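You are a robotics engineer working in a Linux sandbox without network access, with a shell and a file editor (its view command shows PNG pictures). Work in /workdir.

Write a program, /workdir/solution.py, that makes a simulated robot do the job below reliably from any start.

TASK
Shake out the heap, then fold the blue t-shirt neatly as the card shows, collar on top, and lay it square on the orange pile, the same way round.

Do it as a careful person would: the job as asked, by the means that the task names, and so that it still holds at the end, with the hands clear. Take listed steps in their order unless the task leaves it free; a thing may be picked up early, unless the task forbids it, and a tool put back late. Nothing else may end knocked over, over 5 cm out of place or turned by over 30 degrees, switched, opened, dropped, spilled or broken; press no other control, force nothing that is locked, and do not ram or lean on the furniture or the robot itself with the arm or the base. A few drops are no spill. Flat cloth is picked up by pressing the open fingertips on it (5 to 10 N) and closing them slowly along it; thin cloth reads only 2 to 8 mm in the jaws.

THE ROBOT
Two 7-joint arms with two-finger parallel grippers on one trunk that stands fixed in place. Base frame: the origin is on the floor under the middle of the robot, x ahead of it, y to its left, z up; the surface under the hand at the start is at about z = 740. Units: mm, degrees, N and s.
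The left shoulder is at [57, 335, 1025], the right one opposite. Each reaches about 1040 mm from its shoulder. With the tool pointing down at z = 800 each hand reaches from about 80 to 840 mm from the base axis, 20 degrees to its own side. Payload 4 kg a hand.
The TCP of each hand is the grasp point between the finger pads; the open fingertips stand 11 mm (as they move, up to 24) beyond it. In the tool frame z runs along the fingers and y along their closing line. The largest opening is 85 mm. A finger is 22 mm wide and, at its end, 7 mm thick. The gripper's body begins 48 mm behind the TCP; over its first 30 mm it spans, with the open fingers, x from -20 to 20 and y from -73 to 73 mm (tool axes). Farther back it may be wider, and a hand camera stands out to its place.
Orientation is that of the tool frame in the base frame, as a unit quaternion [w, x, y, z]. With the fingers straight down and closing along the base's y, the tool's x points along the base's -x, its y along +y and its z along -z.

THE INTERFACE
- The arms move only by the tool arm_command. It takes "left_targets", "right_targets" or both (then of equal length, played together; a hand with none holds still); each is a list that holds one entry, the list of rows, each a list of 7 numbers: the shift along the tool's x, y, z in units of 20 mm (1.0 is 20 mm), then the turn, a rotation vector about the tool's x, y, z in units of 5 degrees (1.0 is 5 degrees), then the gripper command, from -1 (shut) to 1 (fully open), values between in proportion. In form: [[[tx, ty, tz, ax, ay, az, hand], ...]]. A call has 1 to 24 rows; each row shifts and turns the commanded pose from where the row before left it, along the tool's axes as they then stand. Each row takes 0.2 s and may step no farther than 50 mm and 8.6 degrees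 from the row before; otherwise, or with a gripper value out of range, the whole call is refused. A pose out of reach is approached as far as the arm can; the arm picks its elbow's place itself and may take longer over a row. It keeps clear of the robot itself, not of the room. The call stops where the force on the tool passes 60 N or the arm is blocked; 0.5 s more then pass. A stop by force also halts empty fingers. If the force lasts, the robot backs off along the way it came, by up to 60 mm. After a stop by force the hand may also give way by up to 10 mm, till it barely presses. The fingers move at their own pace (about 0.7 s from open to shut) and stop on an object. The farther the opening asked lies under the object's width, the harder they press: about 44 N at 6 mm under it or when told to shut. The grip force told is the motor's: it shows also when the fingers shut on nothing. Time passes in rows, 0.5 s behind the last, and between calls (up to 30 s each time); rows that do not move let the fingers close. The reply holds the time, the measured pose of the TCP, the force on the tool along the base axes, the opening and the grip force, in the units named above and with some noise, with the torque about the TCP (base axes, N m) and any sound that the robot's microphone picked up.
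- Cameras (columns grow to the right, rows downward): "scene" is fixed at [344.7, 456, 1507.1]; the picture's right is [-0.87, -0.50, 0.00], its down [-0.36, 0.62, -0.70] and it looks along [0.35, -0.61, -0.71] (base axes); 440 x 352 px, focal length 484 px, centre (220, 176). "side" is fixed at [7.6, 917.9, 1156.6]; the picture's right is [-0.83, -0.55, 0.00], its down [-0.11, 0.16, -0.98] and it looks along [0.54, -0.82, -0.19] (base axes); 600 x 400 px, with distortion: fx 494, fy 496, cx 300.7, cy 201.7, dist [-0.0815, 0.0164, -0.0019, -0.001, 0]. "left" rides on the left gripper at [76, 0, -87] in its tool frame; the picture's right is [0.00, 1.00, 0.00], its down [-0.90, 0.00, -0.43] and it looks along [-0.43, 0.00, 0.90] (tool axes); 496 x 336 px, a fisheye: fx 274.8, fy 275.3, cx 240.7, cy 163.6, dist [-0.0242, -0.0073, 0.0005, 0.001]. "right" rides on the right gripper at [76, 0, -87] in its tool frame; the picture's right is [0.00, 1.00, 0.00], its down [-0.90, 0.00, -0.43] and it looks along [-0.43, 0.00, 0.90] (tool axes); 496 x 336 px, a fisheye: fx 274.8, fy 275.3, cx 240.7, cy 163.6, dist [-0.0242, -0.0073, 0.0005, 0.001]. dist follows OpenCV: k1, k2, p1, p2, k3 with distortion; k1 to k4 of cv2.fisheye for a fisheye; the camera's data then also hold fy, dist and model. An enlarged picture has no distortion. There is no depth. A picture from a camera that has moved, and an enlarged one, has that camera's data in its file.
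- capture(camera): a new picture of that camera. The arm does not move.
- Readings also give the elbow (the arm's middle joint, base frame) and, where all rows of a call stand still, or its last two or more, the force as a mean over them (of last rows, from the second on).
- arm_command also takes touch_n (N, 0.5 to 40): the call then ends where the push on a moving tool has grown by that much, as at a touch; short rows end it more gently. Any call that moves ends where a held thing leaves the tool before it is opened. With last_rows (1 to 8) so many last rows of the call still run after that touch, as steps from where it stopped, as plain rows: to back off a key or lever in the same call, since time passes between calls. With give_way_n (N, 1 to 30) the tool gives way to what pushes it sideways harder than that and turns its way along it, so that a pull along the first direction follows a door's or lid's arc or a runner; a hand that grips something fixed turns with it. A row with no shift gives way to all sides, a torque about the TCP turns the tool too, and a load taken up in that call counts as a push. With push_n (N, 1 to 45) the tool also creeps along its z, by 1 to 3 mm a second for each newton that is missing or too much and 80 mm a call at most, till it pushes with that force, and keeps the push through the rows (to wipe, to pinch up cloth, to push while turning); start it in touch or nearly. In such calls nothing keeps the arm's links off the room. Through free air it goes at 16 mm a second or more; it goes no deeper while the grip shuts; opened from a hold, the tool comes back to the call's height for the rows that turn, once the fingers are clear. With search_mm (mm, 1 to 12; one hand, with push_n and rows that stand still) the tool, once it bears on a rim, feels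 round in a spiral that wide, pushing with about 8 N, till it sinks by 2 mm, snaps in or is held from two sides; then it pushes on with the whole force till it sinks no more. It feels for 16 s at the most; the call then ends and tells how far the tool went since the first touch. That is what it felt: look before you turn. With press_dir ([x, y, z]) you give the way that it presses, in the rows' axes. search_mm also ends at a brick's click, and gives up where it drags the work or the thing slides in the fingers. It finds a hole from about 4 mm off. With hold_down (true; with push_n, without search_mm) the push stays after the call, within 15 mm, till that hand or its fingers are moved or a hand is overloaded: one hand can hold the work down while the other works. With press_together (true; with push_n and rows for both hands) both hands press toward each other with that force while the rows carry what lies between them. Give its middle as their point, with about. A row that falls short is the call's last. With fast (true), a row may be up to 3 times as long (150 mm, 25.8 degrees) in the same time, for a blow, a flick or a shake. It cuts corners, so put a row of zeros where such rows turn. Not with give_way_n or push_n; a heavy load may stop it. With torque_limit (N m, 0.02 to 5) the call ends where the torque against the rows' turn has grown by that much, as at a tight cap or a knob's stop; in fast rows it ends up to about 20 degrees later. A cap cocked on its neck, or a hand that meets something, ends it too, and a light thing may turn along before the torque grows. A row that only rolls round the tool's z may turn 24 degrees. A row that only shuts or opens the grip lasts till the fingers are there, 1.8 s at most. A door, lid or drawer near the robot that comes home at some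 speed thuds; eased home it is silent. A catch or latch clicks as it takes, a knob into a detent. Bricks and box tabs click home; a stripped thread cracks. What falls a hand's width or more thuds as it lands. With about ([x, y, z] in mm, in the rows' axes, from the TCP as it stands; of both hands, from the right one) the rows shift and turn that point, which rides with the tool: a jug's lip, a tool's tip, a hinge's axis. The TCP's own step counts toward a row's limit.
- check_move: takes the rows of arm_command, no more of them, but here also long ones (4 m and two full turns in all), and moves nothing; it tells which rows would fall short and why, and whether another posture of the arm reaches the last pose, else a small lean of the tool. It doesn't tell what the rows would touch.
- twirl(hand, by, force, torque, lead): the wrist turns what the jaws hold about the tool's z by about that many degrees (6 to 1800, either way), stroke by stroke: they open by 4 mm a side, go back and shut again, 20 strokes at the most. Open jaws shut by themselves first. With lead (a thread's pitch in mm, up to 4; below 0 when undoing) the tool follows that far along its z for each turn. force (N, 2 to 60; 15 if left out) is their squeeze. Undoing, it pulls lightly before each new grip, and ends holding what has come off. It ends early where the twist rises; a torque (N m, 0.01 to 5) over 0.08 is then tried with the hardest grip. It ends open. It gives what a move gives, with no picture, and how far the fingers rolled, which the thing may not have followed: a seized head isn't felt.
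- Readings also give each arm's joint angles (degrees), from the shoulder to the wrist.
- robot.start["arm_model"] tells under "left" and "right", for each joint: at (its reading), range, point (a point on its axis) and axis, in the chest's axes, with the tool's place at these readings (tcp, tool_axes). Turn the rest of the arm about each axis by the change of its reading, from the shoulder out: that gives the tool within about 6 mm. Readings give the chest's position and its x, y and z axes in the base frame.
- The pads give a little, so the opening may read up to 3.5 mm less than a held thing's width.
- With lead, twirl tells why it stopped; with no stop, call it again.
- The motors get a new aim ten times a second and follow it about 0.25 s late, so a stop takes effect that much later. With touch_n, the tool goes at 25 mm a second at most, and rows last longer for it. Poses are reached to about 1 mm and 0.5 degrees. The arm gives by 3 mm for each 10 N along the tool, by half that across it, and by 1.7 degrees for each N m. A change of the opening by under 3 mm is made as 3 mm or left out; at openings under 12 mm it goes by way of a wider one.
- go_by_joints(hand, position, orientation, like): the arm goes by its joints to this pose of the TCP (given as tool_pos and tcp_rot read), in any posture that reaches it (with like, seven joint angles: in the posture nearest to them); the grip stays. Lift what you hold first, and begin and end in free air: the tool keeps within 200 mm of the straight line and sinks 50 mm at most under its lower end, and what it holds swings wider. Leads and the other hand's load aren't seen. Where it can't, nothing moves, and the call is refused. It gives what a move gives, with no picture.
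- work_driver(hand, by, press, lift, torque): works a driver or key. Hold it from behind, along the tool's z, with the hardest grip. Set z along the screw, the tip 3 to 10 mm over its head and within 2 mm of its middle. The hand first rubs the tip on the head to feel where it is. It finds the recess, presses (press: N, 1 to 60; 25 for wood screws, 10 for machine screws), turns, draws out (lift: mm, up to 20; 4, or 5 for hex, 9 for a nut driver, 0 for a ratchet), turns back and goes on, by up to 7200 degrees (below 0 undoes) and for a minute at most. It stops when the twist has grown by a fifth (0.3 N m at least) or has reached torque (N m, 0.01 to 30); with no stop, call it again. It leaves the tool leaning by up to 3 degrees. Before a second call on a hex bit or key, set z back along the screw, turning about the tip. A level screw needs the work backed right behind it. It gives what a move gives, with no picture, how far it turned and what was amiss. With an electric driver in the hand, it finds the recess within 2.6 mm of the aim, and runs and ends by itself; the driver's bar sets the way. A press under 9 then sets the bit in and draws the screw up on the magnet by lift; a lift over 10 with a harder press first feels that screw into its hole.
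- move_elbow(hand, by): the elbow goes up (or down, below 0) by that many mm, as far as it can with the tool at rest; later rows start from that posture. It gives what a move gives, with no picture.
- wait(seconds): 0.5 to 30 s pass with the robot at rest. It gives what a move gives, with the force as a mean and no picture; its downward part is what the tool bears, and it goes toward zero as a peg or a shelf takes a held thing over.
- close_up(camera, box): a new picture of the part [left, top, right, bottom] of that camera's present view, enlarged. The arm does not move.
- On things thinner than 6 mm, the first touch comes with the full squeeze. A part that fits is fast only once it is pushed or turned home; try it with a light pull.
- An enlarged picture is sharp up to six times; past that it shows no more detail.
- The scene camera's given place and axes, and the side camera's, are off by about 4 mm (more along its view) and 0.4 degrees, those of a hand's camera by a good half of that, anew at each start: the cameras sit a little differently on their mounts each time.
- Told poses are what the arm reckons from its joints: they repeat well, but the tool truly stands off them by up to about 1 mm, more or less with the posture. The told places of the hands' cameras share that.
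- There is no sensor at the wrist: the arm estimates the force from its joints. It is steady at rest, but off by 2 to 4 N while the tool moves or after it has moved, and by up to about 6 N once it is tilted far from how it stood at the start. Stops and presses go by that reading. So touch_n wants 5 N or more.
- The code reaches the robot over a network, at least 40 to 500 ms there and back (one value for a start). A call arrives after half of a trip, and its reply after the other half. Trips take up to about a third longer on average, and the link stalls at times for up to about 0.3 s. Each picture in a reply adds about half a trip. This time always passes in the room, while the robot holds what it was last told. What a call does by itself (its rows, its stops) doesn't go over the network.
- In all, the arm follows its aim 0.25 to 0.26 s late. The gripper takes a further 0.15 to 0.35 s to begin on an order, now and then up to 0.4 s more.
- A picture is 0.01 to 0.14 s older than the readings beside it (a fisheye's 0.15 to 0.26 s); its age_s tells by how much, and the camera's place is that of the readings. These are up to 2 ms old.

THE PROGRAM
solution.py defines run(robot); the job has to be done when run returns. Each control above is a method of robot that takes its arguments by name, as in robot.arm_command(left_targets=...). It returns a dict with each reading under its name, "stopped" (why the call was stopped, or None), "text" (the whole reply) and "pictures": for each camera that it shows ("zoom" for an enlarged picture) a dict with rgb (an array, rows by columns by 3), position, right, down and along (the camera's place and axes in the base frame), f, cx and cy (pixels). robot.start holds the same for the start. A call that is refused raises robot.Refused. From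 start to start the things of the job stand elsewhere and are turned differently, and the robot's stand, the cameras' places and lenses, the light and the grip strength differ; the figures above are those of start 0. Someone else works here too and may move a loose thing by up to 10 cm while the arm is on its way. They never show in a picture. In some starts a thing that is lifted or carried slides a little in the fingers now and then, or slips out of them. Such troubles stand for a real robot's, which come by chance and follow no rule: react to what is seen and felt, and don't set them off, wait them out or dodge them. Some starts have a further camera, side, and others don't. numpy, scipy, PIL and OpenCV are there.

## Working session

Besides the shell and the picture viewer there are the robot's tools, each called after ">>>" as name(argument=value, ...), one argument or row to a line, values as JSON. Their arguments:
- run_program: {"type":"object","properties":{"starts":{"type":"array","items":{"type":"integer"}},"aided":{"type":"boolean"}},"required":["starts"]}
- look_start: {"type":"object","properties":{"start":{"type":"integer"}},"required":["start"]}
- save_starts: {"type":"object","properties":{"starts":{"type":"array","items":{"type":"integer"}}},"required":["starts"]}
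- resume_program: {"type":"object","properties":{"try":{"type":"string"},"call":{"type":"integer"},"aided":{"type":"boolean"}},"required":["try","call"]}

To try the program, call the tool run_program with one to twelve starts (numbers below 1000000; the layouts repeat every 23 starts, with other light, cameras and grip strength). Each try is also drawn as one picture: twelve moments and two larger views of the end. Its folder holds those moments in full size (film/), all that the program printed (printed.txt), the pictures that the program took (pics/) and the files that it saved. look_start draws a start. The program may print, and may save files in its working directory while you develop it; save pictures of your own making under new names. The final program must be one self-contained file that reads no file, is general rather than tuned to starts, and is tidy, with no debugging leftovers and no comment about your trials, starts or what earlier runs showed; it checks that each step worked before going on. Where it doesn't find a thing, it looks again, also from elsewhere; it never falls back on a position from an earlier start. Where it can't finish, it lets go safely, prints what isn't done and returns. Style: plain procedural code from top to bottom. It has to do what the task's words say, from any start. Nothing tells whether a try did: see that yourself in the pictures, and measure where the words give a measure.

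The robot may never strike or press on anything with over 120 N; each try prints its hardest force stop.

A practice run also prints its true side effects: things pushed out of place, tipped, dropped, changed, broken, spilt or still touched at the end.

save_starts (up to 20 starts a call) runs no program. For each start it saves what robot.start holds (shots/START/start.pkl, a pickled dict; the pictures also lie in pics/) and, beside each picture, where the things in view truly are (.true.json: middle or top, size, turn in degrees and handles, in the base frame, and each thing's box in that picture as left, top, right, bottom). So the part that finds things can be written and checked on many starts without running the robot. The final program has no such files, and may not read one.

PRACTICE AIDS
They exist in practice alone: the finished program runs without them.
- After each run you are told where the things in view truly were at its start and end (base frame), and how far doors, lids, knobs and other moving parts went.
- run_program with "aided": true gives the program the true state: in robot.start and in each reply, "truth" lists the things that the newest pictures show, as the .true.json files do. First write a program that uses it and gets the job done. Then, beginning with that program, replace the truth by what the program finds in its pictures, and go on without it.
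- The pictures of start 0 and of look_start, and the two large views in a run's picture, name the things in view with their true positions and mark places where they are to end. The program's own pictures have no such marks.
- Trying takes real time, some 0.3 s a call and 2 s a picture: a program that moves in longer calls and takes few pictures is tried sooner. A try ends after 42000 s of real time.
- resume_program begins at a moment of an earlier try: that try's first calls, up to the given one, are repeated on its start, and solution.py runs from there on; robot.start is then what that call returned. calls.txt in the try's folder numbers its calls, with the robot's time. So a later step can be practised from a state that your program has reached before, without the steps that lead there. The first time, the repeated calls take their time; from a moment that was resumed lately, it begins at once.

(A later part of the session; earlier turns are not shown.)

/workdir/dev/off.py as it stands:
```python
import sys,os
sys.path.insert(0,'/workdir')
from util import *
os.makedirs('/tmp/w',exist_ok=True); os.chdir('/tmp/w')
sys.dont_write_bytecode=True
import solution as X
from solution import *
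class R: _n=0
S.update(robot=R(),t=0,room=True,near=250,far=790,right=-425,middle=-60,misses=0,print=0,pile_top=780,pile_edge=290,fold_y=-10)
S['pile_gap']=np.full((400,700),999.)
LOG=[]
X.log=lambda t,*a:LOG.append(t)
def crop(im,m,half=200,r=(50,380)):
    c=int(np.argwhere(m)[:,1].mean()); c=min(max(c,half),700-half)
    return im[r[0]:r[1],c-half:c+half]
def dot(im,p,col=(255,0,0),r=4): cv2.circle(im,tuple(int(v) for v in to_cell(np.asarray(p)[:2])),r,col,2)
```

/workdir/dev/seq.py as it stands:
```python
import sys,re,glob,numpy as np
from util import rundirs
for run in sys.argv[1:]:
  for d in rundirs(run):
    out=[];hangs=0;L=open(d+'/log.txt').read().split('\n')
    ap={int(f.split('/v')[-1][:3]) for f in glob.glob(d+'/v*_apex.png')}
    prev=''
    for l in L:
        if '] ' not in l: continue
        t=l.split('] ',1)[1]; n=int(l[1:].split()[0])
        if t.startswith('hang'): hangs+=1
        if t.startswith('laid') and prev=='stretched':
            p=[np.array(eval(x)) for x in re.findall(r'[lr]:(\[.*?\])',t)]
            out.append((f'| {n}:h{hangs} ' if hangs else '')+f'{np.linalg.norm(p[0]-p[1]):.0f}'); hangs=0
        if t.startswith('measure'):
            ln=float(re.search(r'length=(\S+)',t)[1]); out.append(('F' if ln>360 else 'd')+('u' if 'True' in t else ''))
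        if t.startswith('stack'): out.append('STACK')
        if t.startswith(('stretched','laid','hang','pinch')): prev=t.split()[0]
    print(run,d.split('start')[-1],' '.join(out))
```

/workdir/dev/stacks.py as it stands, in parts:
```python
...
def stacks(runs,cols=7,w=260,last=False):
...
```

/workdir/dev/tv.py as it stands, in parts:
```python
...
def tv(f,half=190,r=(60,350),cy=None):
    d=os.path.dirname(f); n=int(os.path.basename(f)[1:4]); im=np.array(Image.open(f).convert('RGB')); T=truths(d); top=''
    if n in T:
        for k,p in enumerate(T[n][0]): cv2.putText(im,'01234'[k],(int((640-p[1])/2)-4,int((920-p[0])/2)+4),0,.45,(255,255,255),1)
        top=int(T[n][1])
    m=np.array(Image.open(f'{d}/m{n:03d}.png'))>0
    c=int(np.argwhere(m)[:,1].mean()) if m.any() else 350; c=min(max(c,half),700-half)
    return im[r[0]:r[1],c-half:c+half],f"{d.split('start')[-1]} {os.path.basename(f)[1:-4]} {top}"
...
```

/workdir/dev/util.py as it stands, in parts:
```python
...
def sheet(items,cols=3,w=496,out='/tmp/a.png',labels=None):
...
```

>>> run_program(
  starts=[86,109,132,155,95,76,77,82,83,75,79,80],
  aided=true,
)

```text
start 86: the program ran to its end; ended at 1175 s after 381 calls; force stops 0; side effects: none; picture: runs/026_start86/film.png
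truly, at the start (base frame, mm): blue t-shirt middle [586.0, -188.0, 768.0], its own corners (two of the hem, then the upper outer ends) [[527.0, -160.0, 742.0], [541.0, -251.0, 742.0], [566.0, -283.0, 741.0], [556.0, -100.0, 741.0]], the middle of its top edge [681.0, -224.0, 742.0], 20% lying open; folded orange t-shirt middle [482.0, 194.0, 771.0], turned -94.0 degrees; folded orange t-shirt middle [492.0, 194.0, 750.0], turned -96.0 degrees
truly, at the end (base frame, mm): blue t-shirt middle [470.0, 196.0, 794.0], its own corners (two of the hem, then the upper outer ends) [[530.0, 256.0, 792.0], [542.0, 162.0, 786.0], [498.0, 225.0, 794.0], [537.0, 268.0, 782.0]], the middle of its top edge [589.0, 165.0, 783.0], 29% lying open; folded orange t-shirt middle [481.0, 194.0, 771.0], turned -94.0 degrees; folded orange t-shirt middle [492.0, 194.0, 750.0], turned -96.0 degrees
Not done: its collar is not in the middle.

start 109: the program ran to its end; ended at 698 s after 194 calls; force stops 0; side effects: none; picture: runs/026_start109/film.png
truly, at the start (base frame, mm): blue t-shirt middle [586.0, -188.0, 768.0], its own corners (two of the hem, then the upper outer ends) [[527.0, -160.0, 742.0], [541.0, -251.0, 742.0], [566.0, -283.0, 741.0], [556.0, -100.0, 741.0]], the middle of its top edge [681.0, -224.0, 742.0], 20% lying open; folded orange t-shirt middle [482.0, 194.0, 771.0], turned -94.0 degrees; folded orange t-shirt middle [492.0, 194.0, 750.0], turned -96.0 degrees
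truly, at the end (base frame, mm): blue t-shirt middle [480.0, 194.0, 794.0], its own corners (two of the hem, then the upper outer ends) [[546.0, 238.0, 787.0], [550.0, 169.0, 788.0], [528.0, 245.0, 801.0], [539.0, 165.0, 798.0]], the middle of its top edge [601.0, 179.0, 774.0], 28% lying open; folded orange t-shirt middle [481.0, 194.0, 771.0], turned -94.0 degrees; folded orange t-shirt middle [492.0, 194.0, 750.0], turned -96.0 degrees
The shirt is folded and lies on the pile.

start 132: the program ran to its end; ended at 356 s after 116 calls; force stops 0; side effects: none; picture: runs/026_start132/film.png
truly, at the start (base frame, mm): blue t-shirt middle [586.0, -188.0, 768.0], its own corners (two of the hem, then the upper outer ends) [[527.0, -160.0, 742.0], [541.0, -251.0, 742.0], [566.0, -283.0, 741.0], [556.0, -100.0, 741.0]], the middle of its top edge [681.0, -225.0, 742.0], 20% lying open; folded orange t-shirt middle [482.0, 194.0, 771.0], turned -94.0 degrees; folded orange t-shirt middle [492.0, 193.0, 750.0], turned -96.0 degrees
truly, at the end (base frame, mm): blue t-shirt middle [468.0, 197.0, 795.0], its own corners (two of the hem, then the upper outer ends) [[549.0, 236.0, 785.0], [552.0, 167.0, 787.0], [505.0, 226.0, 794.0], [498.0, 150.0, 807.0]], the middle of its top edge [582.0, 179.0, 783.0], 28% lying open; folded orange t-shirt middle [482.0, 194.0, 771.0], turned -94.0 degrees; folded orange t-shirt middle [492.0, 193.0, 750.0], turned -96.0 degrees
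The shirt is folded and lies on the pile.

start 155: the program ran to its end; ended at 320 s after 102 calls; force stops 0; side effects: none; picture: runs/026_start155/film.png
truly, at the start (base frame, mm): blue t-shirt middle [586.0, -188.0, 768.0], its own corners (two of the hem, then the upper outer ends) [[527.0, -160.0, 742.0], [541.0, -251.0, 742.0], [566.0, -283.0, 741.0], [556.0, -100.0, 741.0]], the middle of its top edge [681.0, -224.0, 742.0], 20% lying open; folded orange t-shirt middle [482.0, 194.0, 771.0], turned -94.0 degrees; folded orange t-shirt middle [492.0, 194.0, 750.0], turned -96.0 degrees
truly, at the end (base frame, mm): blue t-shirt middle [479.0, 194.0, 793.0], its own corners (two of the hem, then the upper outer ends) [[568.0, 246.0, 788.0], [570.0, 165.0, 786.0], [521.0, 250.0, 796.0], [507.0, 141.0, 795.0]], the middle of its top edge [595.0, 173.0, 781.0], 29% lying open; folded orange t-shirt middle [482.0, 194.0, 771.0], turned -94.0 degrees; folded orange t-shirt middle [492.0, 194.0, 750.0], turned -96.0 degrees
The shirt is folded and lies on the pile.

start 95: the program ran to its end; ended at 658 s after 201 calls; force stops 0; side effects: none; picture: runs/026_start95/film.png
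truly, at the start (base frame, mm): blue t-shirt middle [616.0, -102.0, 768.0], its own corners (two of the hem, then the upper outer ends) [[551.0, -108.0, 742.0], [608.0, -179.0, 742.0], [646.0, -194.0, 741.0], [546.0, -41.0, 741.0]], the middle of its top edge [717.0, -86.0, 742.0], 20% lying open; folded orange t-shirt middle [491.0, 294.0, 771.0], turned -94.0 degrees; folded orange t-shirt middle [501.0, 293.0, 750.0], turned -97.0 degrees
truly, at the end (base frame, mm): blue t-shirt middle [488.0, 294.0, 795.0], its own corners (two of the hem, then the upper outer ends) [[564.0, 337.0, 786.0], [568.0, 240.0, 785.0], [532.0, 338.0, 791.0], [534.0, 241.0, 803.0]], the middle of its top edge [605.0, 284.0, 783.0], 28% lying open; folded orange t-shirt middle [491.0, 294.0, 771.0], turned -94.0 degrees; folded orange t-shirt middle [501.0, 293.0, 750.0], turned -97.0 degrees
The shirt is folded and lies on the pile.

start 76: the program ran to its end; ended at 460 s after 146 calls; force stops 0; side effects: none; picture: runs/026_start76/film.png
truly, at the start (base frame, mm): blue t-shirt middle [589.0, -161.0, 768.0], its own corners (two of the hem, then the upper outer ends) [[524.0, -150.0, 742.0], [563.0, -234.0, 742.0], [596.0, -257.0, 741.0], [535.0, -84.0, 741.0]], the middle of its top edge [690.0, -169.0, 742.0], 20% lying open; folding card middle [827.0, -29.0, 873.0], turned -92.0 degrees; folded orange t-shirt middle [442.0, 292.0, 771.0], turned -81.0 degrees; folded orange t-shirt middle [454.0, 303.0, 750.0], turned -84.0 degrees
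truly, at the end (base frame, mm): blue t-shirt middle [432.0, 291.0, 794.0], its own corners (two of the hem, then the upper outer ends) [[497.0, 338.0, 794.0], [518.0, 265.0, 786.0], [462.0, 348.0, 795.0], [480.0, 259.0, 796.0]], the middle of its top edge [554.0, 311.0, 783.0], 29% lying open; folded orange t-shirt middle [442.0, 292.0, 771.0], turned -81.0 degrees; folded orange t-shirt middle [454.0, 303.0, 750.0], turned -84.0 degrees
The shirt is folded and lies on the pile.

start 77: the program ran to its end; ended at 752 s after 228 calls; force stops 0; side effects: none; picture: runs/026_start77/film.png
truly, at the start (base frame, mm): blue t-shirt middle [653.0, -99.0, 768.0], its own corners (two of the hem, then the upper outer ends) [[600.0, -61.0, 742.0], [597.0, -153.0, 742.0], [616.0, -189.0, 741.0], [640.0, -7.0, 741.0]], the middle of its top edge [740.0, -153.0, 742.0], 20% lying open; folded orange t-shirt middle [421.0, 292.0, 771.0], turned -97.0 degrees; folded orange t-shirt middle [431.0, 288.0, 750.0], turned -100.0 degrees
truly, at the end (base frame, mm): blue t-shirt middle [412.0, 293.0, 794.0], its own corners (two of the hem, then the upper outer ends) [[485.0, 327.0, 791.0], [478.0, 253.0, 784.0], [462.0, 330.0, 797.0], [481.0, 266.0, 795.0]], the middle of its top edge [533.0, 268.0, 783.0], 30% lying open; folded orange t-shirt middle [421.0, 292.0, 771.0], turned -97.0 degrees; folded orange t-shirt middle [431.0, 288.0, 750.0], turned -100.0 degrees
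The shirt is folded and lies on the pile.

start 82: the program ran to its end; ended at 407 s after 132 calls; force stops 0; side effects: none; picture: runs/026_start82/film.png
truly, at the start (base frame, mm): blue t-shirt middle [663.0, -152.0, 768.0], its own corners (two of the hem, then the upper outer ends) [[601.0, -131.0, 742.0], [626.0, -220.0, 742.0], [655.0, -248.0, 741.0], [623.0, -68.0, 741.0]], the middle of its top edge [762.0, -178.0, 742.0], 20% lying open; folded orange t-shirt middle [453.0, 295.0, 771.0], turned -90.0 degrees; folded orange t-shirt middle [463.0, 298.0, 750.0], turned -92.0 degrees
truly, at the end (base frame, mm): blue t-shirt middle [440.0, 295.0, 794.0], its own corners (two of the hem, then the upper outer ends) [[525.0, 342.0, 787.0], [531.0, 249.0, 792.0], [474.0, 348.0, 800.0], [495.0, 279.0, 795.0]], the middle of its top edge [553.0, 289.0, 783.0], 27% lying open; folded orange t-shirt middle [453.0, 295.0, 771.0], turned -90.0 degrees; folded orange t-shirt middle [463.0, 298.0, 750.0], turned -92.0 degrees
The shirt is folded and lies on the pile.

start 83: the program ran to its end; ended at 312 s after 98 calls; force stops 0; side effects: none; picture: runs/026_start83/film.png
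truly, at the start (base frame, mm): blue t-shirt middle [577.0, -137.0, 768.0], its own corners (two of the hem, then the upper outer ends) [[514.0, -121.0, 742.0], [544.0, -207.0, 742.0], [576.0, -234.0, 741.0], [531.0, -56.0, 741.0]], the middle of its top edge [677.0, -155.0, 742.0], 21% lying open; folded orange t-shirt middle [442.0, 295.0, 771.0], turned -95.0 degrees; folded orange t-shirt middle [452.0, 293.0, 750.0], turned -98.0 degrees
truly, at the end (base frame, mm): blue t-shirt middle [433.0, 299.0, 795.0], its own corners (two of the hem, then the upper outer ends) [[519.0, 336.0, 786.0], [515.0, 264.0, 786.0], [470.0, 337.0, 794.0], [461.0, 242.0, 797.0]], the middle of its top edge [553.0, 282.0, 783.0], 28% lying open; folded orange t-shirt middle [442.0, 295.0, 771.0], turned -95.0 degrees; folded orange t-shirt middle [452.0, 293.0, 750.0], turned -98.0 degrees
The shirt is folded and lies on the pile.

start 75: the program ran to its end; ended at 652 s after 193 calls; force stops 0; side effects: none; picture: runs/026_start75/film.png
truly, at the start (base frame, mm): blue t-shirt middle [588.0, -43.0, 768.0], its own corners (two of the hem, then the upper outer ends) [[527.0, -18.0, 742.0], [545.0, -108.0, 742.0], [573.0, -139.0, 741.0], [553.0, 43.0, 741.0]], the middle of its top edge [684.0, -75.0, 742.0], 20% lying open; folded orange t-shirt middle [449.0, 394.0, 771.0], turned -89.0 degrees; folded orange t-shirt middle [459.0, 398.0, 750.0], turned -91.0 degrees
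truly, at the end (base frame, mm): blue t-shirt middle [430.0, 392.0, 794.0], its own corners (two of the hem, then the upper outer ends) [[519.0, 436.0, 783.0], [516.0, 365.0, 788.0], [467.0, 446.0, 798.0], [467.0, 340.0, 804.0]], the middle of its top edge [543.0, 387.0, 783.0], 26% lying open; folded orange t-shirt middle [449.0, 394.0, 771.0], turned -89.0 degrees; folded orange t-shirt middle [459.0, 398.0, 750.0], turned -91.0 degrees
The shirt is folded and lies on the pile.

start 79: the program ran to its end; ended at 386 s after 125 calls; force stops 0; side effects: none; picture: runs/026_start79/film.png
truly, at the start (base frame, mm): blue t-shirt middle [625.0, -125.0, 768.0], its own corners (two of the hem, then the upper outer ends) [[560.0, -126.0, 742.0], [613.0, -201.0, 742.0], [650.0, -218.0, 741.0], [559.0, -59.0, 741.0]], the middle of its top edge [727.0, -115.0, 742.0], 21% lying open; folded orange t-shirt middle [435.0, 340.0, 771.0], turned -89.0 degrees; folded orange t-shirt middle [445.0, 344.0, 750.0], turned -92.0 degrees
truly, at the end (base frame, mm): blue t-shirt middle [431.0, 347.0, 794.0], its own corners (two of the hem, then the upper outer ends) [[493.0, 406.0, 792.0], [501.0, 314.0, 788.0], [484.0, 396.0, 787.0], [490.0, 310.0, 800.0]], the middle of its top edge [555.0, 352.0, 774.0], 29% lying open; folded orange t-shirt middle [435.0, 340.0, 771.0], turned -89.0 degrees; folded orange t-shirt middle [445.0, 344.0, 750.0], turned -92.0 degrees
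The shirt is folded and lies on the pile.

start 80: the program ran to its end; ended at 786 s after 236 calls; force stops 0; side effects: none; picture: runs/026_start80/film.png
truly, at the start (base frame, mm): blue t-shirt middle [617.0, -69.0, 768.0], its own corners (two of the hem, then the upper outer ends) [[559.0, -39.0, 742.0], [569.0, -130.0, 742.0], [594.0, -163.0, 741.0], [591.0, 21.0, 741.0]], the middle of its top edge [711.0, -109.0, 742.0], 20% lying open; folded orange t-shirt middle [494.0, 394.0, 771.0], turned -85.0 degrees; folded orange t-shirt middle [506.0, 401.0, 750.0], turned -88.0 degrees; folding card middle [907.0, 20.0, 873.0], turned -85.0 degrees
truly, at the end (base frame, mm): blue t-shirt middle [480.0, 394.0, 794.0], its own corners (two of the hem, then the upper outer ends) [[557.0, 443.0, 787.0], [571.0, 349.0, 791.0], [513.0, 449.0, 796.0], [522.0, 355.0, 801.0]], the middle of its top edge [597.0, 409.0, 783.0], 27% lying open; folded orange t-shirt middle [494.0, 394.0, 771.0], turned -85.0 degrees; folded orange t-shirt middle [506.0, 401.0, 750.0], turned -88.0 degrees
The shirt is folded and lies on the pile.
```

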